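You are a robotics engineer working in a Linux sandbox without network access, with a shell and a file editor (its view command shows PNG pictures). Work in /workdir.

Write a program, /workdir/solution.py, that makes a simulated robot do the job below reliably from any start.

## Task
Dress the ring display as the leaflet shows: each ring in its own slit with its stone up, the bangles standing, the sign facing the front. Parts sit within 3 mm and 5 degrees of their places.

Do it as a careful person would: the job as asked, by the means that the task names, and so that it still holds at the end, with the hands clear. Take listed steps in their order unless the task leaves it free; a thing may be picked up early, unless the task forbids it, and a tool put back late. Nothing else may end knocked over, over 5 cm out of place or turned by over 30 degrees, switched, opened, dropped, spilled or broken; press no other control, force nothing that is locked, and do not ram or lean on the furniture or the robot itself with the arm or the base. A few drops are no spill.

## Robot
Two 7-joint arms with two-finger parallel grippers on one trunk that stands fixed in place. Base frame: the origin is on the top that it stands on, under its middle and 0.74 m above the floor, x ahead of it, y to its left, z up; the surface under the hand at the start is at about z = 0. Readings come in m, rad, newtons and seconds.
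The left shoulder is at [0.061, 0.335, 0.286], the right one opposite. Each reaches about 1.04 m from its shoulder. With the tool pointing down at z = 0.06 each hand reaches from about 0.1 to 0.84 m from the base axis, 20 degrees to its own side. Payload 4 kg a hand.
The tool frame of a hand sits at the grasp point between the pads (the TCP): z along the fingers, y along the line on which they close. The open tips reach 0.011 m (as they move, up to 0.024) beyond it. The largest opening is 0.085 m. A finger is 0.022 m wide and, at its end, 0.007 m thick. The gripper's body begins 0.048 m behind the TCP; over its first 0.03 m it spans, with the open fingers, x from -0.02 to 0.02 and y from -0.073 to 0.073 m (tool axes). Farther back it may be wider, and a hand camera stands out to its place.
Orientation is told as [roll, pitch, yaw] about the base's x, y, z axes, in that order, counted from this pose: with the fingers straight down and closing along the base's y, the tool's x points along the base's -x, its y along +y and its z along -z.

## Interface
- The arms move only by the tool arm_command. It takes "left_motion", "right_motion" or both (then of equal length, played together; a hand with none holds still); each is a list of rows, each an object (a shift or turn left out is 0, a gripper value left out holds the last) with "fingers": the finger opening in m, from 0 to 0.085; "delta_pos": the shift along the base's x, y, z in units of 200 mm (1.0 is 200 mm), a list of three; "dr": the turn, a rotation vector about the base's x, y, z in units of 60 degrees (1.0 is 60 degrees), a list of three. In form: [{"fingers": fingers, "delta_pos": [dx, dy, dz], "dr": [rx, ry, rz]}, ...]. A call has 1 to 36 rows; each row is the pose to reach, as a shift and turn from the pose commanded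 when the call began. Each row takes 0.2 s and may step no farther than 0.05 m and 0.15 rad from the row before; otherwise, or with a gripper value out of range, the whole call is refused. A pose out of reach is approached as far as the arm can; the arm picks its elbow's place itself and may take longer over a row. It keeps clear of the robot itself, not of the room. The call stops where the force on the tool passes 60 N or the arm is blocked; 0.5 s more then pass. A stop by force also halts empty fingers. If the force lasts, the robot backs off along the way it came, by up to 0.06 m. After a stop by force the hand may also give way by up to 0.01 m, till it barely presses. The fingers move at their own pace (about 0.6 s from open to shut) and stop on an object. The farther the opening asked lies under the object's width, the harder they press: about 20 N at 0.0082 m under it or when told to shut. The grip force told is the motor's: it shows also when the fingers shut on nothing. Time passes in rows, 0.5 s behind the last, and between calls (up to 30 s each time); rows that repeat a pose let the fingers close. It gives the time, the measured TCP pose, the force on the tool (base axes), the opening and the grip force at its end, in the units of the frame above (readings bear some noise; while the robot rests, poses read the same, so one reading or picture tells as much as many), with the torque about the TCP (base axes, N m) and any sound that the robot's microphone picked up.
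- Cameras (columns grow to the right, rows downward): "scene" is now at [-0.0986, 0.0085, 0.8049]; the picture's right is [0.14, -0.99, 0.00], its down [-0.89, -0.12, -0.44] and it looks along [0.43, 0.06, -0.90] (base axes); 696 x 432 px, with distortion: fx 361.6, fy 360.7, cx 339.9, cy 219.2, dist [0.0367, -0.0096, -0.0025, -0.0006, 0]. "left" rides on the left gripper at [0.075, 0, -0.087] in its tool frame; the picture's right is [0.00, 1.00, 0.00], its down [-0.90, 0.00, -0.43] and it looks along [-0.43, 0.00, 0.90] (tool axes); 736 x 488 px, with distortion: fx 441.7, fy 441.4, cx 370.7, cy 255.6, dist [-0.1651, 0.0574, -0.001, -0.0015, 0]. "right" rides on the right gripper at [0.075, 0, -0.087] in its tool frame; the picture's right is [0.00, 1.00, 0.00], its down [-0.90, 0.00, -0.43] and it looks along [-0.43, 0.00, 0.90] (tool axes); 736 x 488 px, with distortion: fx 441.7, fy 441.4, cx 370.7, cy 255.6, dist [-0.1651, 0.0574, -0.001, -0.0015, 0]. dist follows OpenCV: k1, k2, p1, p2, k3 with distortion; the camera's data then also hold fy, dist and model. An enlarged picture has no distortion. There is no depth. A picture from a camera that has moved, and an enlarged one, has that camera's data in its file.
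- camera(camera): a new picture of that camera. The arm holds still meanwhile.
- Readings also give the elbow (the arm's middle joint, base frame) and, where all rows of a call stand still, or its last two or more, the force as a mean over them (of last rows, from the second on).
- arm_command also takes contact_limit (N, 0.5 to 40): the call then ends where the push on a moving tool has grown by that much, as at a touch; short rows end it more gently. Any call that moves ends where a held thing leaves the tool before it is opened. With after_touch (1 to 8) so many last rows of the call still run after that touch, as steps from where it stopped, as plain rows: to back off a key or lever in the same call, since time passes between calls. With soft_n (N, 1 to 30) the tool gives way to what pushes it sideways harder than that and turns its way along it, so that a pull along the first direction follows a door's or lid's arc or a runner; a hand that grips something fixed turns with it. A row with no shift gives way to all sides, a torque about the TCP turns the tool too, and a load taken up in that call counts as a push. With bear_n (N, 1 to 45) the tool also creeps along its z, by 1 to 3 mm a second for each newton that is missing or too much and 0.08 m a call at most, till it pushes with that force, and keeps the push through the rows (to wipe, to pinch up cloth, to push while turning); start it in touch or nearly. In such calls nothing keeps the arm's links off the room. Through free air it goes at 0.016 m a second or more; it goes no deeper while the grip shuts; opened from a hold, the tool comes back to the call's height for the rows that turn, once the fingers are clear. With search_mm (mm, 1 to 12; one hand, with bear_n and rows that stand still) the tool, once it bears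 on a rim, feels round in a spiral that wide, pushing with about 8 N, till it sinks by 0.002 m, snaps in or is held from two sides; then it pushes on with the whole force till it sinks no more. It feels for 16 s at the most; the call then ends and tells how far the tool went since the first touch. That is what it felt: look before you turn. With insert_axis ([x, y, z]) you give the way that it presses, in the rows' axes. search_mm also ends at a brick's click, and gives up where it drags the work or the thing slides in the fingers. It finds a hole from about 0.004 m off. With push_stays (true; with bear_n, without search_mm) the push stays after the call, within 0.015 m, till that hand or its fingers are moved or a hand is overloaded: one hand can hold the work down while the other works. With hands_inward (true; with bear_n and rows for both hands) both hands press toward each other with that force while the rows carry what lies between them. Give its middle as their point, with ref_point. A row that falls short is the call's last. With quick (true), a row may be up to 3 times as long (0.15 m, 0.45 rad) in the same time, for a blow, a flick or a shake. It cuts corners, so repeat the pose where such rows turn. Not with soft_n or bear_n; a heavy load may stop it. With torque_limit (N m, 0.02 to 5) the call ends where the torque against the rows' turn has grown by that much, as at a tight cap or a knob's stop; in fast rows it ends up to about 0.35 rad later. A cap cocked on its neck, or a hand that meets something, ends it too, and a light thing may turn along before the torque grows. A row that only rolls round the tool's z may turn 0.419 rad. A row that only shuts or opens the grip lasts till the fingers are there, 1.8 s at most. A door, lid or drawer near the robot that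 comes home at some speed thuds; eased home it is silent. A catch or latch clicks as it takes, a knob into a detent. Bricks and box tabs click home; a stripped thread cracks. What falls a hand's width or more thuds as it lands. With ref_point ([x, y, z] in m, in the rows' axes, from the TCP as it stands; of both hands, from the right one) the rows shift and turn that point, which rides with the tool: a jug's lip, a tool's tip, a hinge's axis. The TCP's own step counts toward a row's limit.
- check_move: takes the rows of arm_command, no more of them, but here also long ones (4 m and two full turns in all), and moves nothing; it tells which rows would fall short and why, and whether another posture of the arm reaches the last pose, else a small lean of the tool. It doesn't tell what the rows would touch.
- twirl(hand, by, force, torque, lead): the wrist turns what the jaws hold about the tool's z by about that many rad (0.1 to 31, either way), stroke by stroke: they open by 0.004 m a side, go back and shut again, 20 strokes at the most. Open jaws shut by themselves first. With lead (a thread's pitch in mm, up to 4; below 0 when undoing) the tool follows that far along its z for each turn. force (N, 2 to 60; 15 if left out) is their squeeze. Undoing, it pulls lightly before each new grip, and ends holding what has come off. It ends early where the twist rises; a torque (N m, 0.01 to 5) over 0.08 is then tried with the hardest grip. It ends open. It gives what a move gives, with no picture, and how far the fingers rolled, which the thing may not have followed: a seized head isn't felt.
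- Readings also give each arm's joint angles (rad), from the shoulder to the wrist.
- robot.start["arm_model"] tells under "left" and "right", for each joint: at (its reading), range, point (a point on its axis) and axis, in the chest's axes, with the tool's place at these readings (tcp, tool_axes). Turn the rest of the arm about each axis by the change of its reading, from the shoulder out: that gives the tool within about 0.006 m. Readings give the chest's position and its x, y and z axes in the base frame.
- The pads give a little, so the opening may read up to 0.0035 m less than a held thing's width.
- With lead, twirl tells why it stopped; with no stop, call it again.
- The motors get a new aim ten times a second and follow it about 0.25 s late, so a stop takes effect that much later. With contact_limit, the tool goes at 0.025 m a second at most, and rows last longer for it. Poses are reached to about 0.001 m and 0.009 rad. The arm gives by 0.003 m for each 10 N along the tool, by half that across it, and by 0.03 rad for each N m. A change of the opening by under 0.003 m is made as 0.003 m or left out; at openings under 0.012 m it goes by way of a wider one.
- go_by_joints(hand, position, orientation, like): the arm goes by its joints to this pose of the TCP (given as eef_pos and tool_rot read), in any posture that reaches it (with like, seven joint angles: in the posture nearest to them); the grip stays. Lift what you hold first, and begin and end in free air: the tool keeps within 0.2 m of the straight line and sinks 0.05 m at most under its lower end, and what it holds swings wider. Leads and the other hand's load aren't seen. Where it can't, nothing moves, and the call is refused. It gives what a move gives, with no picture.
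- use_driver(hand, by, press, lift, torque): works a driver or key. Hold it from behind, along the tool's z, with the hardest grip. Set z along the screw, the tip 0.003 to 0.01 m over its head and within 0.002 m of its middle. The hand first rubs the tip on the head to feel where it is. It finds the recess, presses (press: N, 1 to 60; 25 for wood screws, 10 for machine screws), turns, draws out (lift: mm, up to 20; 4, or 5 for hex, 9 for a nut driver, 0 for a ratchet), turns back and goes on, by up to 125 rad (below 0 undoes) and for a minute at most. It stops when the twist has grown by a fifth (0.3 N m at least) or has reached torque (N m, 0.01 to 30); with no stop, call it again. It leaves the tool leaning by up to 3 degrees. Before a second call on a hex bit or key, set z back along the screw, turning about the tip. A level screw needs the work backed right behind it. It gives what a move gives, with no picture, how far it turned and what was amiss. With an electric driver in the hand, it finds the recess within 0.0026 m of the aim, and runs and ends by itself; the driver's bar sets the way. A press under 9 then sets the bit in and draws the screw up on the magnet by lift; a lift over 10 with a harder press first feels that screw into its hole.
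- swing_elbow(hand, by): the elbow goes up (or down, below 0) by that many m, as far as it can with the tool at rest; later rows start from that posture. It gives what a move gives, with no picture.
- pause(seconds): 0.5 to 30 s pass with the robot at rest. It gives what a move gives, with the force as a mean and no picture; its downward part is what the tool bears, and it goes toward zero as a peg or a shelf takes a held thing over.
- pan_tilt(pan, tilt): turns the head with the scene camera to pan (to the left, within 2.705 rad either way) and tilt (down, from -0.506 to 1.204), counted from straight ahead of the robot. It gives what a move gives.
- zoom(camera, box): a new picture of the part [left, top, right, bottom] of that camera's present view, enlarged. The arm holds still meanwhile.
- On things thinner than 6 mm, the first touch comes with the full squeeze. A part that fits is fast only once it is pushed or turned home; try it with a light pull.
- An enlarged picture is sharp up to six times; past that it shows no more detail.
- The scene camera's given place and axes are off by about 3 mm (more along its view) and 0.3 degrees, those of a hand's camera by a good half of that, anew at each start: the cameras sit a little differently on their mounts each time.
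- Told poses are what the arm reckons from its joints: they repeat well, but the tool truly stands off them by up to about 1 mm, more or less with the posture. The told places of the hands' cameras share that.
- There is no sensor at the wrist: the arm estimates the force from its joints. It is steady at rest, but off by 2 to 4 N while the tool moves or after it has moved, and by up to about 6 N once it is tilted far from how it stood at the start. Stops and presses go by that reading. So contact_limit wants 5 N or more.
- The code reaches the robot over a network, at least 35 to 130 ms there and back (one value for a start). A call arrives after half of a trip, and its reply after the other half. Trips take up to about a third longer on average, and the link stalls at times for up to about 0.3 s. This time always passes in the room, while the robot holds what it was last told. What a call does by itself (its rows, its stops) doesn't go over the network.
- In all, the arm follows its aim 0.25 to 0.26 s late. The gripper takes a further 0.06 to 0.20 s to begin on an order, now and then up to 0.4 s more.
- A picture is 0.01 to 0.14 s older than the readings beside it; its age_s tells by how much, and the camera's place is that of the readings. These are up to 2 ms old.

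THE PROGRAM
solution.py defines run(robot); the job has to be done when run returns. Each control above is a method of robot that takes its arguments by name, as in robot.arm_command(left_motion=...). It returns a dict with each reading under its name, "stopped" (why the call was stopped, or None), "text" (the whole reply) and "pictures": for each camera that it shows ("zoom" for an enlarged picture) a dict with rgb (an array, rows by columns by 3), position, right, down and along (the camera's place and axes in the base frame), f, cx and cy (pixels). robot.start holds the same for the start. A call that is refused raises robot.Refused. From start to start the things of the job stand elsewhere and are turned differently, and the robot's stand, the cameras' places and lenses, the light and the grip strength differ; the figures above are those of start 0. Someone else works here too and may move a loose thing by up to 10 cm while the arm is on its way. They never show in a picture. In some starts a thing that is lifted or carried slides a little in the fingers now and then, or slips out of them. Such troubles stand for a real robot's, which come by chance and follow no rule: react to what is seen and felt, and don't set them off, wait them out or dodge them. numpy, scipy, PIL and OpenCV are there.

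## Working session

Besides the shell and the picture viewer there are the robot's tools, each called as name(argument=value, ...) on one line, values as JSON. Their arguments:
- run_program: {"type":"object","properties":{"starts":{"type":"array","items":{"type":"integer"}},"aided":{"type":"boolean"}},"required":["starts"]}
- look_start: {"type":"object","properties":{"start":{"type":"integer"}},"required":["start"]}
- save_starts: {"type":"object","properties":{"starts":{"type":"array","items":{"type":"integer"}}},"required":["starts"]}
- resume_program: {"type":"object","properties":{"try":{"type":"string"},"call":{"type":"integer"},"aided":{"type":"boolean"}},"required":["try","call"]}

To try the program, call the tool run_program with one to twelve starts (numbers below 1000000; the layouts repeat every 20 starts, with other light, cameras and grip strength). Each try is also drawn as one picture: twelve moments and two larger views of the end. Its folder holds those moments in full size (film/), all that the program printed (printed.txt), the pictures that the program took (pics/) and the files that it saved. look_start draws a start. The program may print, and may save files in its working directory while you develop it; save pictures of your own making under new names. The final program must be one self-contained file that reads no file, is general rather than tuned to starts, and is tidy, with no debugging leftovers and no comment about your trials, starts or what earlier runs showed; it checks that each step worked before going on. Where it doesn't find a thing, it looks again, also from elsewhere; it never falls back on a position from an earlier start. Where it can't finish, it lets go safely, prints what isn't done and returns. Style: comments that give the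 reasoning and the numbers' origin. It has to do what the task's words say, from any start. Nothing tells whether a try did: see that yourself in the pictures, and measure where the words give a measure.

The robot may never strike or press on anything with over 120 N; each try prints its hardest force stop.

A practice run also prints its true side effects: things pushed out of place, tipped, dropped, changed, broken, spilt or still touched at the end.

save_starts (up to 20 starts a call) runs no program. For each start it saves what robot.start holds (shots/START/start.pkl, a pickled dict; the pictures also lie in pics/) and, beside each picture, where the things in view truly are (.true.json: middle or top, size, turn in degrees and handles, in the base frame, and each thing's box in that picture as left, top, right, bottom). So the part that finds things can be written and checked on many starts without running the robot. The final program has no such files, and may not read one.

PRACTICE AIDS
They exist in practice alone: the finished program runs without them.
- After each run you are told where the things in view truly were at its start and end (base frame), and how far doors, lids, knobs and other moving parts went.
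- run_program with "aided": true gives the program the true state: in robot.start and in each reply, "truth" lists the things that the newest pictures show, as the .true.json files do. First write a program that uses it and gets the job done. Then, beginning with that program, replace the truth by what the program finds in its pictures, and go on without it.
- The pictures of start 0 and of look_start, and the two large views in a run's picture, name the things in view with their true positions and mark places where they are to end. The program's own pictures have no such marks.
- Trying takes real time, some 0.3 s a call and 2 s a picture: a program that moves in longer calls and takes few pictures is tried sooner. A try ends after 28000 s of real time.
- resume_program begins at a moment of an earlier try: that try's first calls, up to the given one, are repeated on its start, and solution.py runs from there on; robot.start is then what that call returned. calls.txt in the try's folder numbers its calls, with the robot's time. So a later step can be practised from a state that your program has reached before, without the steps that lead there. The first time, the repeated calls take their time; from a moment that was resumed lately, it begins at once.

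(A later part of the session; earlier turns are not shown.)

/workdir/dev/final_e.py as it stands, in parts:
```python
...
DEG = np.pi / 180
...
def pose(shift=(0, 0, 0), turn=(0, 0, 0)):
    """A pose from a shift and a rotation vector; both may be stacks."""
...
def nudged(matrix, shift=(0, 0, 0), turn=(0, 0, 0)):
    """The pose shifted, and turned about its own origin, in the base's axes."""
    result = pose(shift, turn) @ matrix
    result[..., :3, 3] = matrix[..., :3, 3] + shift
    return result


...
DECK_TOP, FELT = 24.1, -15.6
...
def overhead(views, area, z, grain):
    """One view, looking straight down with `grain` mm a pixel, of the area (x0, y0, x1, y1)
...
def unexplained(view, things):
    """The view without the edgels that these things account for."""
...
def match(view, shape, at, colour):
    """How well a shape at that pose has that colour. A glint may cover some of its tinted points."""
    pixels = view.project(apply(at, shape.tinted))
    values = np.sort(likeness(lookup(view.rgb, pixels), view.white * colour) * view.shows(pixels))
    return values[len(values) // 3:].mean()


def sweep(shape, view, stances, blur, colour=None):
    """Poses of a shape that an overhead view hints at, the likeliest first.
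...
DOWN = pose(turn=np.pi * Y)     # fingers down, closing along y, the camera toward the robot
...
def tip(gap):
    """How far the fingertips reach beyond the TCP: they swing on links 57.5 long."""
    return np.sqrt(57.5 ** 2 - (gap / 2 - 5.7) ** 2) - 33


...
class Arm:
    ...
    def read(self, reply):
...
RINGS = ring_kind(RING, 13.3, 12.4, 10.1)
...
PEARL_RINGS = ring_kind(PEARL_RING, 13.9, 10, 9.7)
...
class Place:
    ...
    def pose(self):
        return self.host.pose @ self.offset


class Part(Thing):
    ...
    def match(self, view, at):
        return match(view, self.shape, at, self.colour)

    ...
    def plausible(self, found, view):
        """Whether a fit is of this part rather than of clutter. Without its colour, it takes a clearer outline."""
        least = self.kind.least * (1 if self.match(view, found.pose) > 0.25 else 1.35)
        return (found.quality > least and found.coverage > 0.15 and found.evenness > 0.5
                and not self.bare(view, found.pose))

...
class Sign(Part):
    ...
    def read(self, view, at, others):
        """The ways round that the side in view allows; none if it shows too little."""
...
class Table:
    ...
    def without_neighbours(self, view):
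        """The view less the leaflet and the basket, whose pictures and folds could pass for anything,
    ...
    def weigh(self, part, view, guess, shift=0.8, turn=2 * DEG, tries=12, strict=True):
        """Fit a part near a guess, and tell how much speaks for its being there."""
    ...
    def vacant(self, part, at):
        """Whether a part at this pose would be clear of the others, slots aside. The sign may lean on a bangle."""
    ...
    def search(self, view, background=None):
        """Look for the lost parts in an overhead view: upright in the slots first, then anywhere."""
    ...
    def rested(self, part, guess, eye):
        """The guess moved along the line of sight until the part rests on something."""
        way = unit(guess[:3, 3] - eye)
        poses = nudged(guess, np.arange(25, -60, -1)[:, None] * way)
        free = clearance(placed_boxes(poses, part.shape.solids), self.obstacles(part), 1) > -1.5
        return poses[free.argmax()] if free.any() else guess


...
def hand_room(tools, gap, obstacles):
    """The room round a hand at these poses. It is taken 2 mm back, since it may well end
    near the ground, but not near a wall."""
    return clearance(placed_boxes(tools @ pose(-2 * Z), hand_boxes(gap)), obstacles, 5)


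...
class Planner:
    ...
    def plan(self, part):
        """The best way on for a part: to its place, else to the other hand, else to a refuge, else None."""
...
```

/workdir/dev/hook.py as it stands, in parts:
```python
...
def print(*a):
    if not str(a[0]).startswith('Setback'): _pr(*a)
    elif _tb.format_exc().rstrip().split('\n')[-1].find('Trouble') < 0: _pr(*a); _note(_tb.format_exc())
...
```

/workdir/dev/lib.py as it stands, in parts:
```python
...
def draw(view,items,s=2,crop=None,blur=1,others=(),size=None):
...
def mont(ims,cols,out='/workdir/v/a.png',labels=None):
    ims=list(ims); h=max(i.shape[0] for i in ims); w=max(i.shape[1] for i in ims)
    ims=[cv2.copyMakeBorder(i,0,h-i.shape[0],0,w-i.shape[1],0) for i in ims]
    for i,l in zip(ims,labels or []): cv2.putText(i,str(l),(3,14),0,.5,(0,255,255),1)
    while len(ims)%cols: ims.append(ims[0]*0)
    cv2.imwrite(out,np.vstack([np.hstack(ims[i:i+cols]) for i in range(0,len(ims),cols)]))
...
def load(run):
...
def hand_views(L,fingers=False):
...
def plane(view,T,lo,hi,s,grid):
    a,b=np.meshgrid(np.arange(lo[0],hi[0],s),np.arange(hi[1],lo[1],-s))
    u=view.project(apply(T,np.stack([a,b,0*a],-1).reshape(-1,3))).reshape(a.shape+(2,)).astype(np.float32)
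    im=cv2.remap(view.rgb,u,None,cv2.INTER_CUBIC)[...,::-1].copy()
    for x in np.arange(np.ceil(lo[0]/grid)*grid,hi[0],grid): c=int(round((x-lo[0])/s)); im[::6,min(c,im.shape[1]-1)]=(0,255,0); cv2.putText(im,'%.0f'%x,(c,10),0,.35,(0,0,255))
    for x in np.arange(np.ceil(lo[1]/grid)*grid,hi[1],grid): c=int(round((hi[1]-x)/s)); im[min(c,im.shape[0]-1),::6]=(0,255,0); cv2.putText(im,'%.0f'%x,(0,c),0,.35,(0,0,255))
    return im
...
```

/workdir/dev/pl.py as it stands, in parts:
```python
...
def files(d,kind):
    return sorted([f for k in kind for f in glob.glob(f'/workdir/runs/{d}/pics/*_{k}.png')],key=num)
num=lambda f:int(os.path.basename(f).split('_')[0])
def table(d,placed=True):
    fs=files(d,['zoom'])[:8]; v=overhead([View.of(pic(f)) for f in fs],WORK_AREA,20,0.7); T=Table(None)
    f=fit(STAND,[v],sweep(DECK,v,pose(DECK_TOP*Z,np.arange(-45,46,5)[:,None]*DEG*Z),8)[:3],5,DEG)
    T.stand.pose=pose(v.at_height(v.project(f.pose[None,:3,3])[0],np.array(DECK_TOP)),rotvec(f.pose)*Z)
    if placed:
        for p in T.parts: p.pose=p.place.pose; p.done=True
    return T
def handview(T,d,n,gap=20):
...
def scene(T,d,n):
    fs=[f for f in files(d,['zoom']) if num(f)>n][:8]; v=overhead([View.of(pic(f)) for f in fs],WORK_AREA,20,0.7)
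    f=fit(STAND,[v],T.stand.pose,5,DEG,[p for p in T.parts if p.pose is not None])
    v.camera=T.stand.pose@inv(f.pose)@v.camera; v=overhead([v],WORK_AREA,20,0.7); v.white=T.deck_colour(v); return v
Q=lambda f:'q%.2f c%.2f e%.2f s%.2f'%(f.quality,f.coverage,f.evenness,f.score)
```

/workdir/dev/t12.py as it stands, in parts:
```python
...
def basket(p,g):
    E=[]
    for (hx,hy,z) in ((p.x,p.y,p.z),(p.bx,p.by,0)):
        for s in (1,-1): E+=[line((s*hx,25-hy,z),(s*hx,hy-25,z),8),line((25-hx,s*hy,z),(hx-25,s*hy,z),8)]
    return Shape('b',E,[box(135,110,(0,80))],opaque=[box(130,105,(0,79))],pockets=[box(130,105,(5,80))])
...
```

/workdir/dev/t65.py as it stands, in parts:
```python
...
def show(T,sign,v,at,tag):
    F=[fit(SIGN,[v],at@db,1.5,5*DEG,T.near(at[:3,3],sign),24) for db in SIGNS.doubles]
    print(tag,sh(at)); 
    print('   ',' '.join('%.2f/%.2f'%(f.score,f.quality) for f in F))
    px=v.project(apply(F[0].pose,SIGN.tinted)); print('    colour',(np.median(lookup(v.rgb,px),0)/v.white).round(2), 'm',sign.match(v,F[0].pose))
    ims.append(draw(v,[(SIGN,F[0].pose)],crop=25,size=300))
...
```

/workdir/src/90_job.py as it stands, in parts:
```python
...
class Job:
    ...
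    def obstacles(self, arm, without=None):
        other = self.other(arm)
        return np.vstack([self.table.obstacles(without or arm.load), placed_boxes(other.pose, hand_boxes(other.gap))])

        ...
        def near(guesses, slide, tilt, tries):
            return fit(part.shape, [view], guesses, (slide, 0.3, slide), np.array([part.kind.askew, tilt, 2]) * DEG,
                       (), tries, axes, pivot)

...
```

```bash
cd /workdir/dev; cat > v1.py <<'E'
from pl import *
d='049_start182'
T=table(d); red=[p for p in T.parts if p.name=='red ring'][0]; red.pose=None; red.done=False
print(show(T.stand.pose))
v=scene(T,d,686)
fresh=T.without_neighbours(v)
rest=unexplained(fresh,[t for t in [T.stand]+T.parts if t.pose is not None])
hints=sweep(red.shape,rest,red.kind.stances,red.kind.blur,red.colour)[:12]
for h in hints: print('hint',show(h))
ims=[]
for k in range(0,360,15):
    g=pose((243,101,DECK_TOP),k*DEG*Z)@RINGS.rests[0]
    g=nudged(g,-g[:3,2]*(3,3,0))
    for name,w in(('rest',rest),('view',v)):
        e,f=T.weigh(red,w,g,(3,3,1.5),8*DEG,60,strict=False)
        if f.quality>0.3: print(k,name,'%.2f'%e,Q(f),show(f.pose),'m%.2f'%red.match(w,f.pose),red.plausible(f,w),T.vacant(red,f.pose),show(T.rested(red,f.pose,v.eye))[:3]); ims.append(draw(w,[(red.shape,f.pose)],crop=25,others=T.near(f.pose[:3,3],red)))
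mont(ims[:6],3)
T.search(v); print(red.pose)
E
python v1.py; grep -n "" ../runs/049_start182/calls.txt | sed -n 225,262p | cut -c1-200
```

```text
[267.54  57.55  24.1    0.     0.     0.07]
225:225 285.1 s arm_command
226:226 288.3 s go_by_joints
227:227 289.5 s arm_command
228:228 292.6 s go_by_joints
229:229 292.7 s check_move
230:230 296.0 s arm_command
231:231 297.1 s pause
232:232 297.1 s camera
233:233 302.0 s arm_command
234:234 302.0 s check_move
235:235 304.4 s arm_command
236:236 305.4 s pause
237:237 305.5 s camera
238:238 309.9 s check_move
239:239 312.2 s arm_command
240:240 315.3 s go_by_joints
241:241 316.1 s arm_command
242:242 319.2 s go_by_joints
243:243 319.2 s check_move
244:244 320.4 s arm_command
245:245 321.4 s pause
246:246 321.5 s camera
247:247 326.4 s arm_command
248:248 326.5 s check_move
249:249 329.0 s arm_command
250:250 330.0 s pause
251:251 330.0 s camera
252:252 335.0 s arm_command
253:253 335.1 s check_move
254:254 338.4 s arm_command
255:255 339.5 s pause
256:256 339.5 s camera
257:257 344.4 s arm_command
258:258 344.4 s check_move
259:259 347.8 s arm_command
260:260 350.9 s arm_command
261:261 351.9 s pause
262:262 352.0 s cameraTraceback (most recent call last):
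  File "/workdir/dev/v1.py", line 6, in <module>
    fresh=T.without_neighbours(v)
  File "src", line 1396, in without_neighbours
  File "src", line 59, in apply
    out.append(v)
    
TypeError: 'NoneType' object is not subscriptable
```

View /workdir/v/a.png

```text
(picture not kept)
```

```bash
cd /workdir/dev; python - <<'E'
s=open('v1.py').read()
s=s.replace("print(show(T.stand.pose))","T.leaflet.pose=T.stand.pose@pose((230,50,-22),29*DEG*Y); T.basket.pose=T.stand.pose@pose((155,-500,-24))\nprint(show(T.stand.pose))").replace("(243,101,DECK_TOP)","(243,108,DECK_TOP)")
open('v1.py','w').write(s)
E
python v1.py
```

```text
[267.54  57.55  24.1    0.     0.     0.07]
hint [246.72 110.57  13.    20.91  78.04 -24.92]
hint [  48.95 -570.32   13.    -10.47   79.51   12.48]
hint [484.05 304.11  13.   -71.72  55.03  85.47]
hint [56.37 37.97 25.    0.    0.   90.  ]
hint [ 272.15 -486.97   13.    -46.59    0.    173.87]
hint [  54.6  -607.05   13.    -10.47   79.51   12.48]
hint [457.21 -73.07  13.    -7.2   54.68  13.83]
hint [ 272.15 -477.09   13.    -46.59    0.    173.87]
hint [ 40.48 540.02  13.     0.    80.     0.  ]
hint [ 550.44 -614.11   13.     90.63   37.54 -108.01]
hint [ 270.74 -460.13   13.    -46.59    0.    173.87]
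hint [474.16 -73.07  13.   -46.59   0.   173.87]
0 rest 0.03 q0.34 c0.85 e1.00 s0.03 [241.05 108.38  27.75  -9.32  85.5    2.08] m0.00 True True [240.65 108.25  28.65]
0 view 0.08 q0.40 c0.86 e1.00 s0.08 [240.79 107.65  27.86  -3.87  80.36  11.17] m0.00 True True [241.2  107.77  26.96]
15 rest 0.03 q0.34 c0.86 e1.00 s0.03 [241.01 107.74  27.74  -5.76  82.99  10.85] m0.00 True True [241.01 107.74  27.74]
15 view 0.09 q0.40 c0.86 e1.00 s0.09 [240.78 107.55  27.86  -3.71  79.98  13.27] m0.00 True True [241.19 107.67  26.96]
30 rest 0.03 q0.35 c0.72 e0.98 s0.03 [240.92 108.58  27.56 -31.01  80.12  29.63] m0.00 True False [234.84 106.69  41.15]
30 view 0.08 q0.43 c0.73 e1.00 s0.08 [240.65 107.66  27.73 -31.64  71.89  39.06] m0.00 True False [234.58 105.79  41.31]
45 rest 0.04 q0.36 c0.68 e1.00 s0.04 [240.73 108.27  27.51 -32.99  75.32  37.54] m0.00 True False [233.86 106.14  42.9 ]
45 view 0.12 q0.50 c0.59 e1.00 s0.12 [240.6  107.71  27.68 -30.23  73.82  38.07] m0.00 True False [235.34 106.08  39.46]
60 rest 0.04 q0.36 c0.68 e1.00 s0.04 [240.79 107.73  27.52 -37.86  69.63  48.59] m0.00 True False [234.31 105.73  42.02]
60 view 0.12 q0.50 c0.67 e1.00 s0.12 [240.78 107.38  27.75 -52.99  65.65  57.18] m0.00 True False [233.5  105.14  44.06]
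75 rest 0.07 q0.44 c0.54 e1.00 s0.07 [240.96 108.03  27.46 -54.18  67.28  58.97] m0.00 True False [233.67 105.77  43.76]
75 view 0.15 q0.56 c0.62 e1.00 s0.15 [240.74 107.45  27.65 -61.13  60.37  64.42] m0.00 True False [233.46 105.21  43.96]
90 rest 0.07 q0.44 c0.53 e1.00 s0.07 [240.82 108.55  27.35 -63.58  60.32  70.97] m0.00 True True [233.54 106.28  43.65]
90 view 0.17 q0.58 c0.62 e1.00 s0.17 [240.95 107.25  27.53 -63.57  57.75  69.57] m0.00 True False [234.07 105.13  42.93]
105 rest 0.06 q0.43 c0.56 e1.00 s0.06 [240.93 107.64  27.34 -73.23  48.33  79.66] m0.00 True False [234.05 105.52  42.74]
105 view 0.16 q0.57 c0.63 e1.00 s0.16 [240.79 107.62  27.56 -73.16  55.84  72.82] m0.00 True False [233.1  105.25  44.77]
120 rest 0.03 q0.39 c0.45 e1.00 s0.03 [240.26 109.12  27.17 -82.73  53.24  99.65] m0.00 True False [232.58 106.71  44.39]
120 view 0.12 q0.55 c0.59 e1.00 s0.12 [240.75 107.94  27.58 -73.84  56.29  74.1 ] m0.00 True False [233.06 105.56  44.79]
135 rest 0.00 q0.32 c0.76 e0.90 s0.00 [241.15 107.49  27.21 -99.47  23.26 101.61] m0.00 True False [235.08 105.62  40.8 ]
135 view 0.10 q0.47 c0.72 e1.00 s0.10 [241.06 107.49  27.34 -78.21  34.93  92.28] m0.00 True False [234.99 105.62  40.93]
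150 rest 0.00 q0.33 c0.74 e0.94 s0.01 [ 241.14  107.64   27.17 -106.98   14.87  107.21] m0.00 True False [235.47 105.9   39.85]
150 view 0.04 q0.38 c0.79 e0.82 s0.05 [ 241.37  107.75   27.23 -103.2    22.37  108.62] m0.00 True False [235.29 105.88  40.82]
165 rest -0.01 q0.30 c0.81 e0.93 s-0.02 [ 240.81  107.64   27.08 -116.      3.52  114.77] m0.00 True True [239.59 107.27  29.8 ]
165 view 0.05 q0.40 c0.78 e0.91 s0.06 [ 241.02  107.61   27.23 -116.9     4.8   113.32] m0.00 True True [239.81 107.24  29.95]
180 view 0.03 q0.38 c0.81 e1.00 s0.03 [ 240.71  107.75   27.22 -115.27    5.9   116.33] m0.00 True True [239.9  107.5   29.03]
195 rest -0.01 q0.31 c0.66 e0.77 s-0.01 [ 241.29  109.22   27.15  122.67   18.18 -120.39] m0.00 True False [238.46 108.33  33.49]
195 view 0.06 q0.39 c0.85 e1.00 s0.06 [ 241.26  107.8    27.26  116.38   24.68 -113.37] m0.00 True True [240.45 107.55  29.07]
210 rest 0.02 q0.35 c0.76 e1.00 s0.02 [ 241.3   108.27   27.01  103.86   28.16 -103.68] m0.00 True False [233.2  105.76  45.13]
210 view 0.06 q0.39 c0.80 e1.00 s0.06 [ 241.16  108.02   27.32  112.19   26.05 -109.88] m0.00 True True [240.35 107.77  29.13]
225 rest 0.04 q0.37 c0.72 e1.00 s0.04 [241.3  108.58  27.05  96.43  36.49 -96.3 ] m0.00 True False [233.2  106.06  45.16]
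225 view 0.11 q0.51 c0.66 e1.00 s0.11 [241.33 107.79  27.24  86.92  54.54 -84.24] m0.00 True False [232.82 105.16  46.26]
240 rest 0.04 q0.37 c0.72 e1.00 s0.04 [241.29 108.48  27.14  90.52  41.99 -91.31] m0.00 True False [233.19 105.96  45.25]
240 view 0.13 q0.52 c0.67 e1.00 s0.13 [241.17 107.58  27.26  89.37  54.49 -82.11] m0.00 True False [232.26 104.84  47.19]
255 rest 0.06 q0.40 c0.63 e1.00 s0.06 [241.16 108.18  27.18  74.84  48.24 -81.77] m0.00 True False [233.87 105.92  43.49]
255 view 0.14 q0.55 c0.61 e1.00 s0.14 [240.77 107.67  27.32  84.29  54.41 -73.69] m0.00 True False [231.87 104.92  47.25]
270 rest 0.08 q0.45 c0.59 e1.00 s0.08 [240.5  108.48  27.23  66.41  49.   -69.92] m0.00 True False [233.22 106.21  43.54]
270 view 0.14 q0.54 c0.59 e1.00 s0.14 [241.13 108.62  27.4   70.85  59.7  -72.08] m0.00 True False [233.44 106.22  44.6 ]
285 rest 0.06 q0.40 c0.69 e1.00 s0.06 [240.92 108.38  27.22  50.54  54.55 -60.04] m0.00 True False [234.04 106.24  42.62]
285 view 0.14 q0.56 c0.59 e1.00 s0.14 [240.77 108.    27.38  62.6   63.78 -56.3 ] m0.00 True False [232.68 105.49  45.5 ]
300 rest 0.04 q0.38 c0.69 e1.00 s0.04 [240.7  108.4   27.32  38.26  53.09 -51.35] m0.00 True False [234.64 106.52  40.91]
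300 view 0.14 q0.56 c0.61 e1.00 s0.14 [240.66 107.65  27.48  61.17  66.5  -49.18] m0.00 True False [232.16 105.02  46.5 ]
315 rest 0.02 q0.34 c0.62 e1.00 s0.02 [240.46 106.98  27.34  32.15  74.64 -36.05] m0.00 True False [233.18 104.74  43.65]
315 view 0.12 q0.50 c0.71 e1.00 s0.12 [240.71 107.54  27.61  54.66  71.49 -42.84] m0.00 True False [232.61 105.05  45.73]
330 rest 0.02 q0.33 c0.79 e1.00 s0.02 [240.27 107.92  27.58  24.19  68.91 -19.38] m0.00 True True [239.86 107.79  28.49]
330 view 0.07 q0.40 c0.75 e1.00 s0.07 [240.95 107.35  27.59  24.51  81.2  -15.13] m0.00 True True [240.55 107.22  28.5 ]
345 rest 0.02 q0.32 c0.83 e1.00 s0.02 [241.03 108.67  27.69  10.17  83.77 -13.71] m0.00 True True [239.82 108.29  30.41]
345 view 0.07 q0.40 c0.81 e1.00 s0.07 [240.56 107.41  27.65  25.86  79.75 -14.32] m0.00 True True [234.09 105.42  42.14]
None
```

View /workdir/v/a.png

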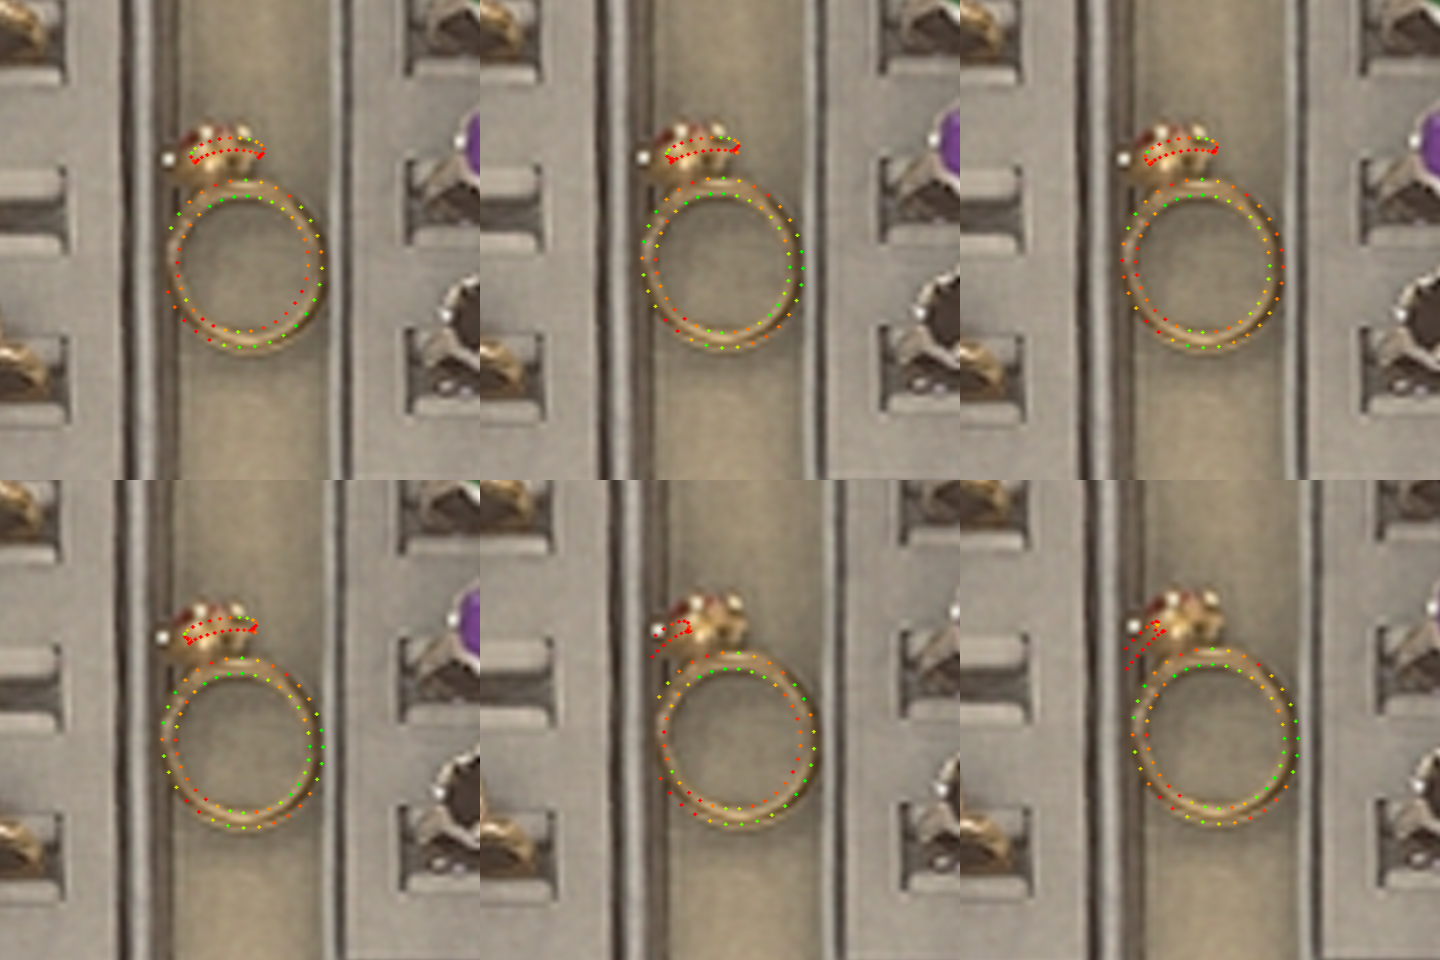

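```bash
cd /workdir/dev; cat > v2.py <<'E'
from pl import *
d='049_start182'
T=table(d); red=[p for p in T.parts if p.name=='red ring'][0]; red.pose=None; red.done=False
T.leaflet.pose=T.stand.pose@pose((230,50,-22),29*DEG*Y); T.basket.pose=T.stand.pose@pose((155,-500,-24))
print([num(f) for f in files(d,['left','right']) if 150<num(f)<290],[num(f) for f in files(d,['scene'])])
ims=[]
for n in (700,705,710,720):
    h,a,tool=handview(T,d,n,85); print(n,Q(a),show(tool))
    x,y=tool[:2,3]
    v=overhead([h],(x-220,y-220,x+220,y+220),20,0.7)
    rest=unexplained(T.without_neighbours(v),[t for t in [T.stand]+T.parts if t.pose is not None])
    hints=sweep(red.shape,rest,red.kind.stances,red.kind.blur,red.colour)[:3]
    for g in hints: print('hint',show(g),show(T.rested(red,g,v.eye)))
    g=pose((241,108,DECK_TOP),15*DEG*Z)@RINGS.rests[0]
    for name,w in(('rest',rest),('view',v),('raw',h)):
        e,f=T.weigh(red,w,g,(3,3,1.5),8*DEG,60,strict=False)
        print(name,'%.2f'%e,Q(f),show(f.pose),'m%.2f'%red.match(w,f.pose),red.plausible(f,w),T.vacant(red,f.pose)); ims.append(draw(w,[(red.shape,f.pose)],crop=25,others=T.near(f.pose[:3,3],red),size=360))
mont(ims,3,'/workdir/v/b.png')
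E
python v2.py
```

```text
[152, 157, 166, 169, 176, 181, 185, 194, 197, 204, 209, 214, 243, 248, 254, 264, 269, 279, 285] [0, 16, 228, 555, 686, 782, 878, 973, 1068, 1087]
700 q0.85 c0.17 e1.00 s0.08 [246.81  97.3  170.36 166.25 -68.57  -0.44]
hint [ 239.73  110.42   13.    107.94   14.21 -128.64] [ 243.15  106.94   27.19  107.94   14.21 -128.64]
hint [ 48.01 -25.08  13.    11.78  28.43 -43.95] [ 43.81 -26.36   8.91  11.78  28.43 -43.95]
hint [ 69.63 -22.2   13.   -70.32  18.84 135.09] [ 62.94 -24.33   5.88 -70.32  18.84 135.09]
rest 0.07 q0.36 c0.93 e0.70 s0.05 [241.44 107.25  27.71 -10.11  72.12   8.34] m0.15 True True
view 0.10 q0.38 c0.94 e0.74 s0.07 [241.2  107.16  27.69  -8.2   71.69   7.36] m0.19 True True
raw 0.12 q0.40 c0.94 e1.00 s0.09 [241.49 106.99  27.7  -18.16  74.95  12.95] m0.13 True True
705 q0.80 c0.17 e1.00 s0.07 [221.31  83.77 169.91 166.26 -68.6   -0.49]
hint [235.86 111.3   13.     7.2   54.68 -13.83] [238.41 106.1   30.04   7.2   54.68 -13.83]
hint [ 65.75 -24.2   13.   -70.32  18.84 135.09] [ 60.03 -25.91   6.27 -70.32  18.84 135.09]
hint [  9.53 -28.53  13.    51.81  67.52 -61.75] [ 44.92 -19.67  45.71  51.81  67.52 -61.75]
rest 0.04 q0.31 c0.80 e0.27 s0.01 [241.35 106.7   27.43 -18.96  77.72  14.07] m0.14 False True
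view 0.04 q0.33 c0.94 e0.67 s0.02 [240.18 107.86  27.51   0.73  70.6   10.14] m0.11 True True
raw 0.06 q0.31 c0.95 e0.99 s0.01 [240.38 107.76  26.84  -9.61  83.1   21.35] m0.20 True True
710 q0.67 c0.25 e1.00 s0.09 [402.07  83.96 171.16 166.25 -68.63  -0.43]
hint [472.82 192.2   13.     0.    80.     0.  ] [473.61 198.61   2.89   0.    80.     0.  ]
hint [ 500.2   195.08   13.   -107.94   14.21  128.64] [ 498.15  188.12   23.78 -107.94   14.21  128.64]
hint [ 501.64  205.17   13.   -107.94   14.21  128.64] [ 499.08  196.23   26.02 -107.94   14.21  128.64]
rest 0.01 q0.26 c0.32 e1.00 s-0.02 [241.54 110.58  27.55 -12.74  78.51  14.25] m0.12 False False
view 0.04 q0.28 c0.59 e0.81 s-0.02 [242.05 108.27  27.12 -14.56  77.59   4.77] m0.21 False True
raw 0.01 q0.26 c0.48 e1.00 s-0.03 [241.92 108.01  27.12 -22.49  75.45  18.47] m0.15 False False
720 q0.70 c0.09 e1.00 s0.03 [219.73 261.81 171.08 127.2  127.1    0.15]
hint [ 182.48  194.7    13.   -115.7     0.    137.89] [ 182.23  193.66   11.31 -115.7     0.    137.89]
hint [ 182.48  106.77   13.   -115.7     0.    137.89] [ 182.16  104.68   10.87 -115.7     0.    137.89]
hint [ 182.48   95.23   13.   -115.7     0.    137.89] [ 182.17   93.1    10.92 -115.7     0.    137.89]
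rest 0.01 q0.35 c0.41 e0.76 s0.02 [239.1  108.87  27.23  -4.37  86.14   9.37] m0.01 True True
view 0.04 q0.40 c0.38 e1.00 s0.04 [240.5  107.49  27.82 -11.02  79.42  19.02] m0.03 True True
raw 0.02 q0.35 c0.41 e0.93 s0.02 [240.64 107.66  27.61 -11.82  79.46  14.91] m0.02 True True
```

View /workdir/v/b.png

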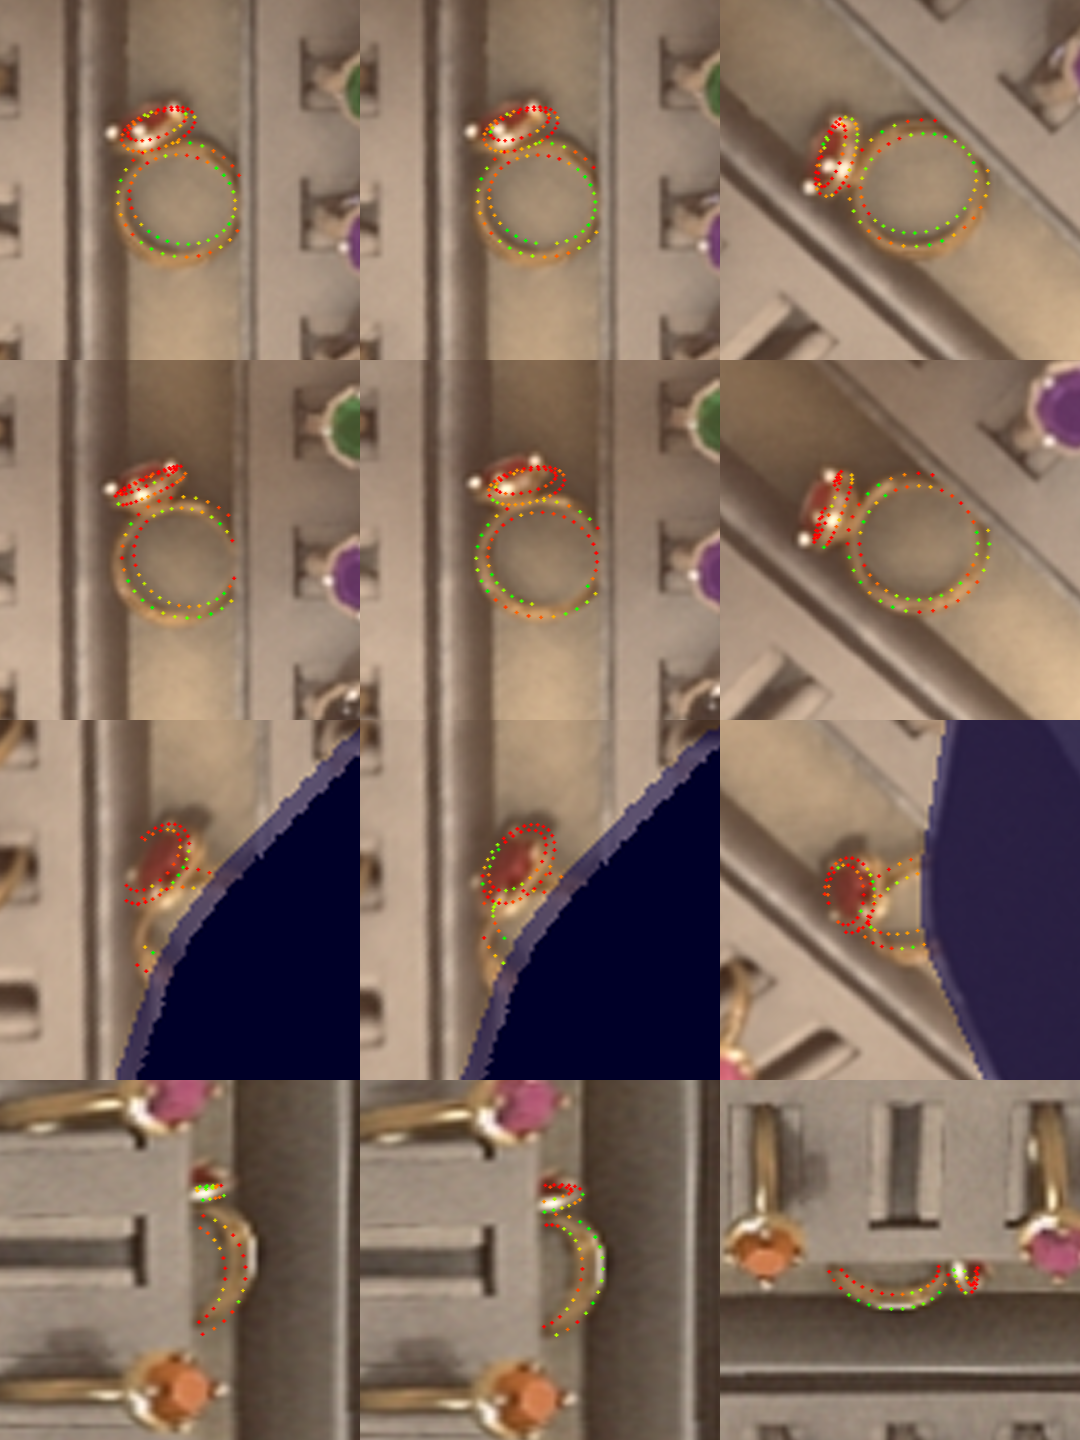

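```bash
cd /workdir/dev; cat > v3.py <<'E'
from pl import *
d='049_start182'
T=table(d); red=[p for p in T.parts if p.name=='red ring'][0]; red.done=False
T.leaflet.pose=T.stand.pose@pose((230,50,-22),29*DEG*Y); T.basket.pose=T.stand.pose@pose((155,-500,-24))
st=pickle.load(open(glob.glob('/workdir/shots/*/start.pkl')[0],'rb'))
rb=types.SimpleNamespace(start=st); A=[Arm(rb,k) for k in ('left','right')]
P=Planner(T,A)
for h in (0,18):
  red.pose=pose((241,107.2,DECK_TOP),h*DEG*Z)@RINGS.rests[0]
  for dar in (0,.8,1.6,2.4,3):
    red.daring=dar; t=time.time(); pl=P.plan(red)
    print(h,dar,'%.1fs'%(time.time()-t),pl and (pl.arm.side,pl.grip.width,round(pl.cost,1),show(red.pose@pl.grip.tool@DOWN),hand_room((red.pose@pl.grip.tool)[None],pl.grip.width+4,T.obstacles(red)),pl.place is red.place,pl.next_grip is not None))
print(RINGS.rests[0],PEARL_RINGS.rests[0],tip(0))
E
python v3.py; ls /workdir/runs | tail -40; cat /workdir/runs/048_start164/events.txt | grep -n "pink" | cut -c1-220 | head -70
```

```text
0 0 0.3s None
0 0.8 0.3s None
0 1.6 0.4s ('right', 27, np.float64(46.6), array([244.2 , 107.2 ,  48.57,  -0.  ,  -0.  , -90.  ]), array([-0.05]), False, False)
0 2.4 0.4s ('right', 27, np.float64(46.6), array([244.2 , 107.2 ,  48.57,  -0.  ,  -0.  , -90.  ]), array([-0.05]), False, False)
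0 3 0.4s ('right', 27, np.float64(46.6), array([244.2 , 107.2 ,  48.57,  -0.  ,  -0.  , -90.  ]), array([-0.05]), False, False)
18 0 0.3s None
18 0.8 0.3s None
18 1.6 0.3s None
18 2.4 0.3s None
18 3 0.3s None
[[ 0.19  0.    0.98  0.  ]
 [ 0.    1.    0.    0.  ]
 [-0.98  0.    0.19  3.47]
 [ 0.    0.    0.    1.  ]] [[ 0.13  0.    0.99  0.  ]
 [ 0.    1.    0.    0.  ]
 [-0.99  0.    0.13  2.91]
 [ 0.    0.    0.    1.  ]] 24.216780755299403
043_start130
044_start130
045_start130
046_start150
046_start160
046_start161
046_start162
046_start163
046_start164
046_start165
046_start166
046_start167
046_start168
046_start169
046_start174
047_start166
048_start164
048_start166
048_start169
048_start171
048_start172
048_start173
048_start175
048_start184
048_start185
048_start189
048_start190
048_start194
049_start176
049_start177
049_start178
049_start179
049_start180
049_start181
049_start182
049_start183
049_start204
049_start205
049_start209
049_start214
2:  22   25.9 SURVEY (267.4 -100.1 24.1|0.0 0.0 -0.1) frame (182.2 211.3 17.4|-0.2 -0.3 132.0); frame (230.0 89.7 17.4|-0.9 0.0 -0.2); pad (338.5 244.4 18.5|-0.6 -0.3 120.2); pad (381.5 95.7 17.5|0.1 -1.1 75.5); orange r
100: 241  338.8 TAKE pink ring (152.2 -304.3 2.6|-16.2 78.2 64.2) left w27 c8.4 C54 tool (150.8 -301.4 25.7|0.0 -15.0 -174.8) -> (344.6 152.2 35.1|-0.3 -18.3 150.1) REFUGE
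102: 251  359.0   see pink ring (152.1 -304.1 3.7|0.6 79.8 69.3) q0.41 c0.98 s0.10 / *q0.41 c0.97 s0.11 m0.29  
103: 251  359.0 TROUBLE no room or no reach for the hand at the pink ring
104: 251  359.0 NO PLAN pink ring
107: 260  366.3   see pink ring (152.1 -304.0 3.6|2.1 80.4 31.4) q0.42 c1.62 s0.16 / *q0.37 c1.68 s0.11 m0.00  
108: 260  366.3 TROUBLE no room for the fingers at the pink ring
109: 260  366.3 TAKE pink ring (152.1 -304.0 3.6|2.1 80.4 31.4) left w21 c8.7 C68 tool (155.9 -304.8 25.8|0.0 -30.0 169.4) -> (295.5 147.5 34.2|-0.5 -29.0 140.2) REFUGE
111: 265  371.8   see pink ring (154.8 -303.7 5.8|100.7 84.3 128.9) *q0.56 c0.52 s0.12 / q0.41 c0.65 s0.06 m0.01  
112: 269  374.7   see pink ring (155.0 -303.7 6.1|104.5 83.6 131.6) *q0.49 c0.80 s0.15 / q0.37 c1.07 s0.06 m0.01  
113: 274  383.3 TROUBLE the fingers did not shut on the pink ring as they should
114: 274  383.3 NO PLAN pink ring
117: 284  395.9   lose pink ring q0.09 c0.74 v0.00 / q0.07 c0.71 v0.00
118: 284  395.9 TROUBLE the pink ring is not where it was
119: 297  405.1 SURVEY (267.4 -100.1 24.1|0.0 0.0 -0.1) pink ring None
121: 303  422.9 SEARCHED 155 -304 lost ['pink ring']
123: 308  433.1 SEARCHED 220 -270 lost ['pink ring']
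126: 318  454.8 SEARCHED 220 -450 lost ['pink ring']
128: 323  464.9 SEARCHED 220 -90 lost ['pink ring']
130: 328  473.6 SEARCHED 400 -270 lost ['pink ring']
132: 333  481.8 SEARCHED 400 -450 lost ['pink ring']
134: 338  491.0 SEARCHED 400 -90 lost ['pink ring']
136: 343  499.8 SEARCHED 220 90 lost ['pink ring']
138: 348  508.3 SEARCHED 400 90 lost ['pink ring']
140: 353  516.7 SEARCHED 220 270 lost ['pink ring']
142: 362  534.7 SEARCHED 400 270 lost ['pink ring']
144: 367  543.2 SEARCHED 220 450 lost ['pink ring']
146: 372  551.3 SEARCHED 400 450 lost ['pink ring']
147: 372  551.3 TROUBLE the pink ring is not to be found
318: 732 1016.0 SURVEY (267.4 -100.1 24.1|0.0 0.0 -0.1) pink ring (143.6 -325.4 3.1|-10.5 70.3 100.9)
319: 732 1016.0 NO PLAN pink ring
322: 742 1035.6   see pink ring (144.3 -324.7 3.8|6.4 80.7 99.4) q0.33 c1.97 s0.04 / *q0.31 c1.97 s0.00 m0.32  
323: 742 1035.6 TROUBLE no room for the fingers at the pink ring
324: 742 1035.6 TAKE pink ring (144.3 -324.7 3.8|6.4 80.7 99.4) left w21 c8.7 C61 tool (146.7 -321.6 25.8|0.0 -30.0 -126.8) -> (295.4 147.7 34.0|-0.1 -28.3 140.1) REFUGE
326: 747 1041.9   see pink ring (143.7 -324.6 3.7|1.4 79.6 105.8) q0.29 c0.95 s-0.02 / *q0.29 c0.96 s-0.01 m0.17  
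327: 747 1041.9 TROUBLE no room or no reach for the hand at the pink ring
328: 747 1041.9 TAKE pink ring (143.7 -324.6 3.7|1.4 79.6 105.8) right w12 c13.0 C50 tool (142.8 -301.7 26.5|-5.3 -44.2 -91.6) -> (282.8 -12.0 69.1|-24.2 33.5 -14.0) 
330: 757 1061.9   see pink ring (143.4 -323.8 3.5|-0.4 79.5 103.2) q0.31 c0.93 s0.01 / *q0.30 c0.93 s0.00 m0.29  
332: 762 1066.3   see pink ring (143.2 -325.1 2.5|1.0 79.3 105.5) q0.30 c1.74 s-0.01 / *q0.30 c1.74 s-0.02 m0.28  
333: 766 1072.6 TROUBLE the fingers did not shut on the pink ring as they should
334: 766 1072.6 TAKE pink ring (143.2 -325.1 2.5|1.0 79.3 105.5) right w12 c13.0 C55 tool (142.2 -302.4 25.5|-5.3 -43.9 -91.5) -> (282.8 -12.0 69.1|-24.2 33.5 -14.0) 
336: 771 1076.7 TROUBLE the pink ring is not where it was
339: 775 1079.4   lose pink ring q0.48 c0.18 v1.00 / q0.10 c0.89 v0.62
340: 775 1079.4 TROUBLE the pink ring is not where it was
341: 789 1089.7 SURVEY (267.4 -100.1 24.1|0.0 0.0 -0.1) pink ring None
343: 795 1106.5 SEARCHED 143 -325 lost ['pink ring']
346: 800 1116.3 NO PLAN pink ring
350: 810 1130.6   see pink ring (152.4 -342.2 3.4|-0.5 79.4 -140.3) q0.38 c1.70 s0.13 / *q0.37 c1.72 s0.13 m0.03  
351: 810 1130.6 TROUBLE no room for the fingers at the pink ring
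352: 810 1130.6 TAKE pink ring (152.4 -342.2 3.4|-0.5 79.4 -140.3) left w21 c5.8 C58 tool (150.5 -342.2 26.0|-0.0 -15.0 -179.9) -> (291.6 151.1 34.6|0.2 -15.0 140.0) REFUGE
354: 816 1140.5   see pink ring (152.6 -342.3 3.7|-1.9 79.1 -141.5) q0.40 c0.84 s0.09 / *q0.39 c0.86 s0.07 m0.05  
355: 820 1143.5   see pink ring (152.4 -342.5 3.3|-0.6 79.2 -153.2) q0.38 c1.49 s0.11 / *q0.40 c1.50 s0.12 m0.03  
356: 825 1150.8 TROUBLE the fingers did not shut on the pink ring as they should
357: 825 1150.8 TAKE pink ring (152.4 -342.5 3.3|-0.6 79.2 -153.2) left w21 c6.3 C50 tool (155.9 -340.7 25.8|-0.0 -30.0 -152.6) -> (360.0 12.9 108.8|0.0 -54.6 -90.0) HANDOVER (360.0 -28.2 110.0|-54.6 -0.1 179.9)
359: 830 1155.2 TROUBLE the pink ring is not where it was
361: 834 1158.1   lose pink ring q0.05 c0.66 v0.00 / q0.04 c0.63 v0.00
362: 834 1158.1 TROUBLE the pink ring is not where it was
363: 848 1168.1 SURVEY (267.4 -100.1 24.1|0.0 0.0 -0.1) pink ring (155.8 -328.5 3.3|-14.6 71.8 162.0)
364: 848 1168.1 TAKE pink ring (155.8 -328.5 3.3|-14.6 71.8 162.0) left w21 c7.1 C60 tool (154.1 -329.0 26.0|-0.0 -15.0 -163.9) -> (315.6 153.8 34.3|6.7 -9.9 153.5) REFUGE
366: 854 1184.7   see pink ring (156.7 -328.6 3.6|0.3 79.1 171.8) q0.35 c0.76 s0.03 / *q0.33 c0.75 s0.02 m0.09  
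367: 859 1192.9   see pink ring (156.7 -328.6 3.7|-0.7 79.0 172.0) q0.39 c1.44 s0.13 / *q0.39 c1.43 s0.13 m0.09  
369: 864 1200.9 PUT pink ring (156.4 -328.2 51.9|-0.1 79.0 172.5) left w21 c0.0 C37 tool (154.5 -328.6 74.3|0.1 -15.1 -167.4) -> (341.1 150.7 34.4|0.2 -14.9 154.9) REFUGE
375: 878 1221.0   see pink ring (342.2 150.5 12.3|3.0 79.5 141.8) q0.54 c0.84 s0.20 / *q0.53 c0.84 s0.19 m0.02  
376: 878 1221.0 TAKE pink ring (342.2 150.5 12.3|3.0 79.5 141.8) left w21 c0.0 C22 tool (346.0 147.2 33.3|0.0 0.0 138.8) -> (360.0 87.3 133.0|-0.1 -39.7 -89.9) HANDOVER (360.0 44.0 143.4|0.5 39.7 -89.3)
378: 883 1225.2   see pink ring (343.4 150.3 12.2|-0.7 79.1 133.5) q0.58 c0.87 s0.24 / *q0.59 c0.87 s0.25 m0.07  
379: 887 1228.3   see pink ring (343.4 150.3 11.9|-0.5 79.0 133.9) q0.53 c1.72 s0.39 / *q0.53 c1.72 s0.39 m0.06  
382: 892 1236.1 PUT pink ring (342.3 150.6 51.8|-0.5 79.0 133.9) left w21 c0.0 C17 tool (346.3 146.6 73.2|-0.0 -0.0 134.4) -> (360.0 17.9 103.0|0.0 -39.5 -90.0) HANDOVER (360.0 -22.0 116.7|0.1 -39.5 89.9)
386: 907 1258.4   see pink ring (360.5 0.9 89.9|-14.7 39.1 -95.4) *q0.38 c0.91 s0.07 m0.93  
387: 911 1261.6   see pink ring (360.4 0.0 90.4|-13.6 40.5 -93.8) *q0.39 c1.80 s0.15 m0.92  
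391: 920 1279.7 PUT pink ring (360.4 0.0 90.4|-13.6 40.5 -93.8) right w12 c0.0 C2 tool (367.1 -22.3 116.2|13.6 -40.5 86.2) -> (264.5 -16.7 77.7|-0.0 -0.0 -0.0) 
```

```bash
cd /workdir/dev; cat > v4.py <<'E'
from pl import *
L=load('048_start164')
V=hand_views(L,True)
ims=[]
for v in V:
    if v.i in (907,911) or 905<v.i<913:
        ims.append(v.rgb[...,::-1].copy()); print(v.i,v.side,v.gap)
v=[v for v in V if v.gap<14][3]
im=plane(v,v.tool@pose((8,0,0))@np.array([[0,0,1,0],[1,0,0,0],[0,1,0,0],[0,0,0,1.]]),(-35,-25),(35,30),0.1,5); print(v.gap,tip(v.gap))
mont(ims[:1]+[im],2)
E
python v4.py
```

```text
907 right 24.8
911 right 24.8
12.4 24.4978260458602
```

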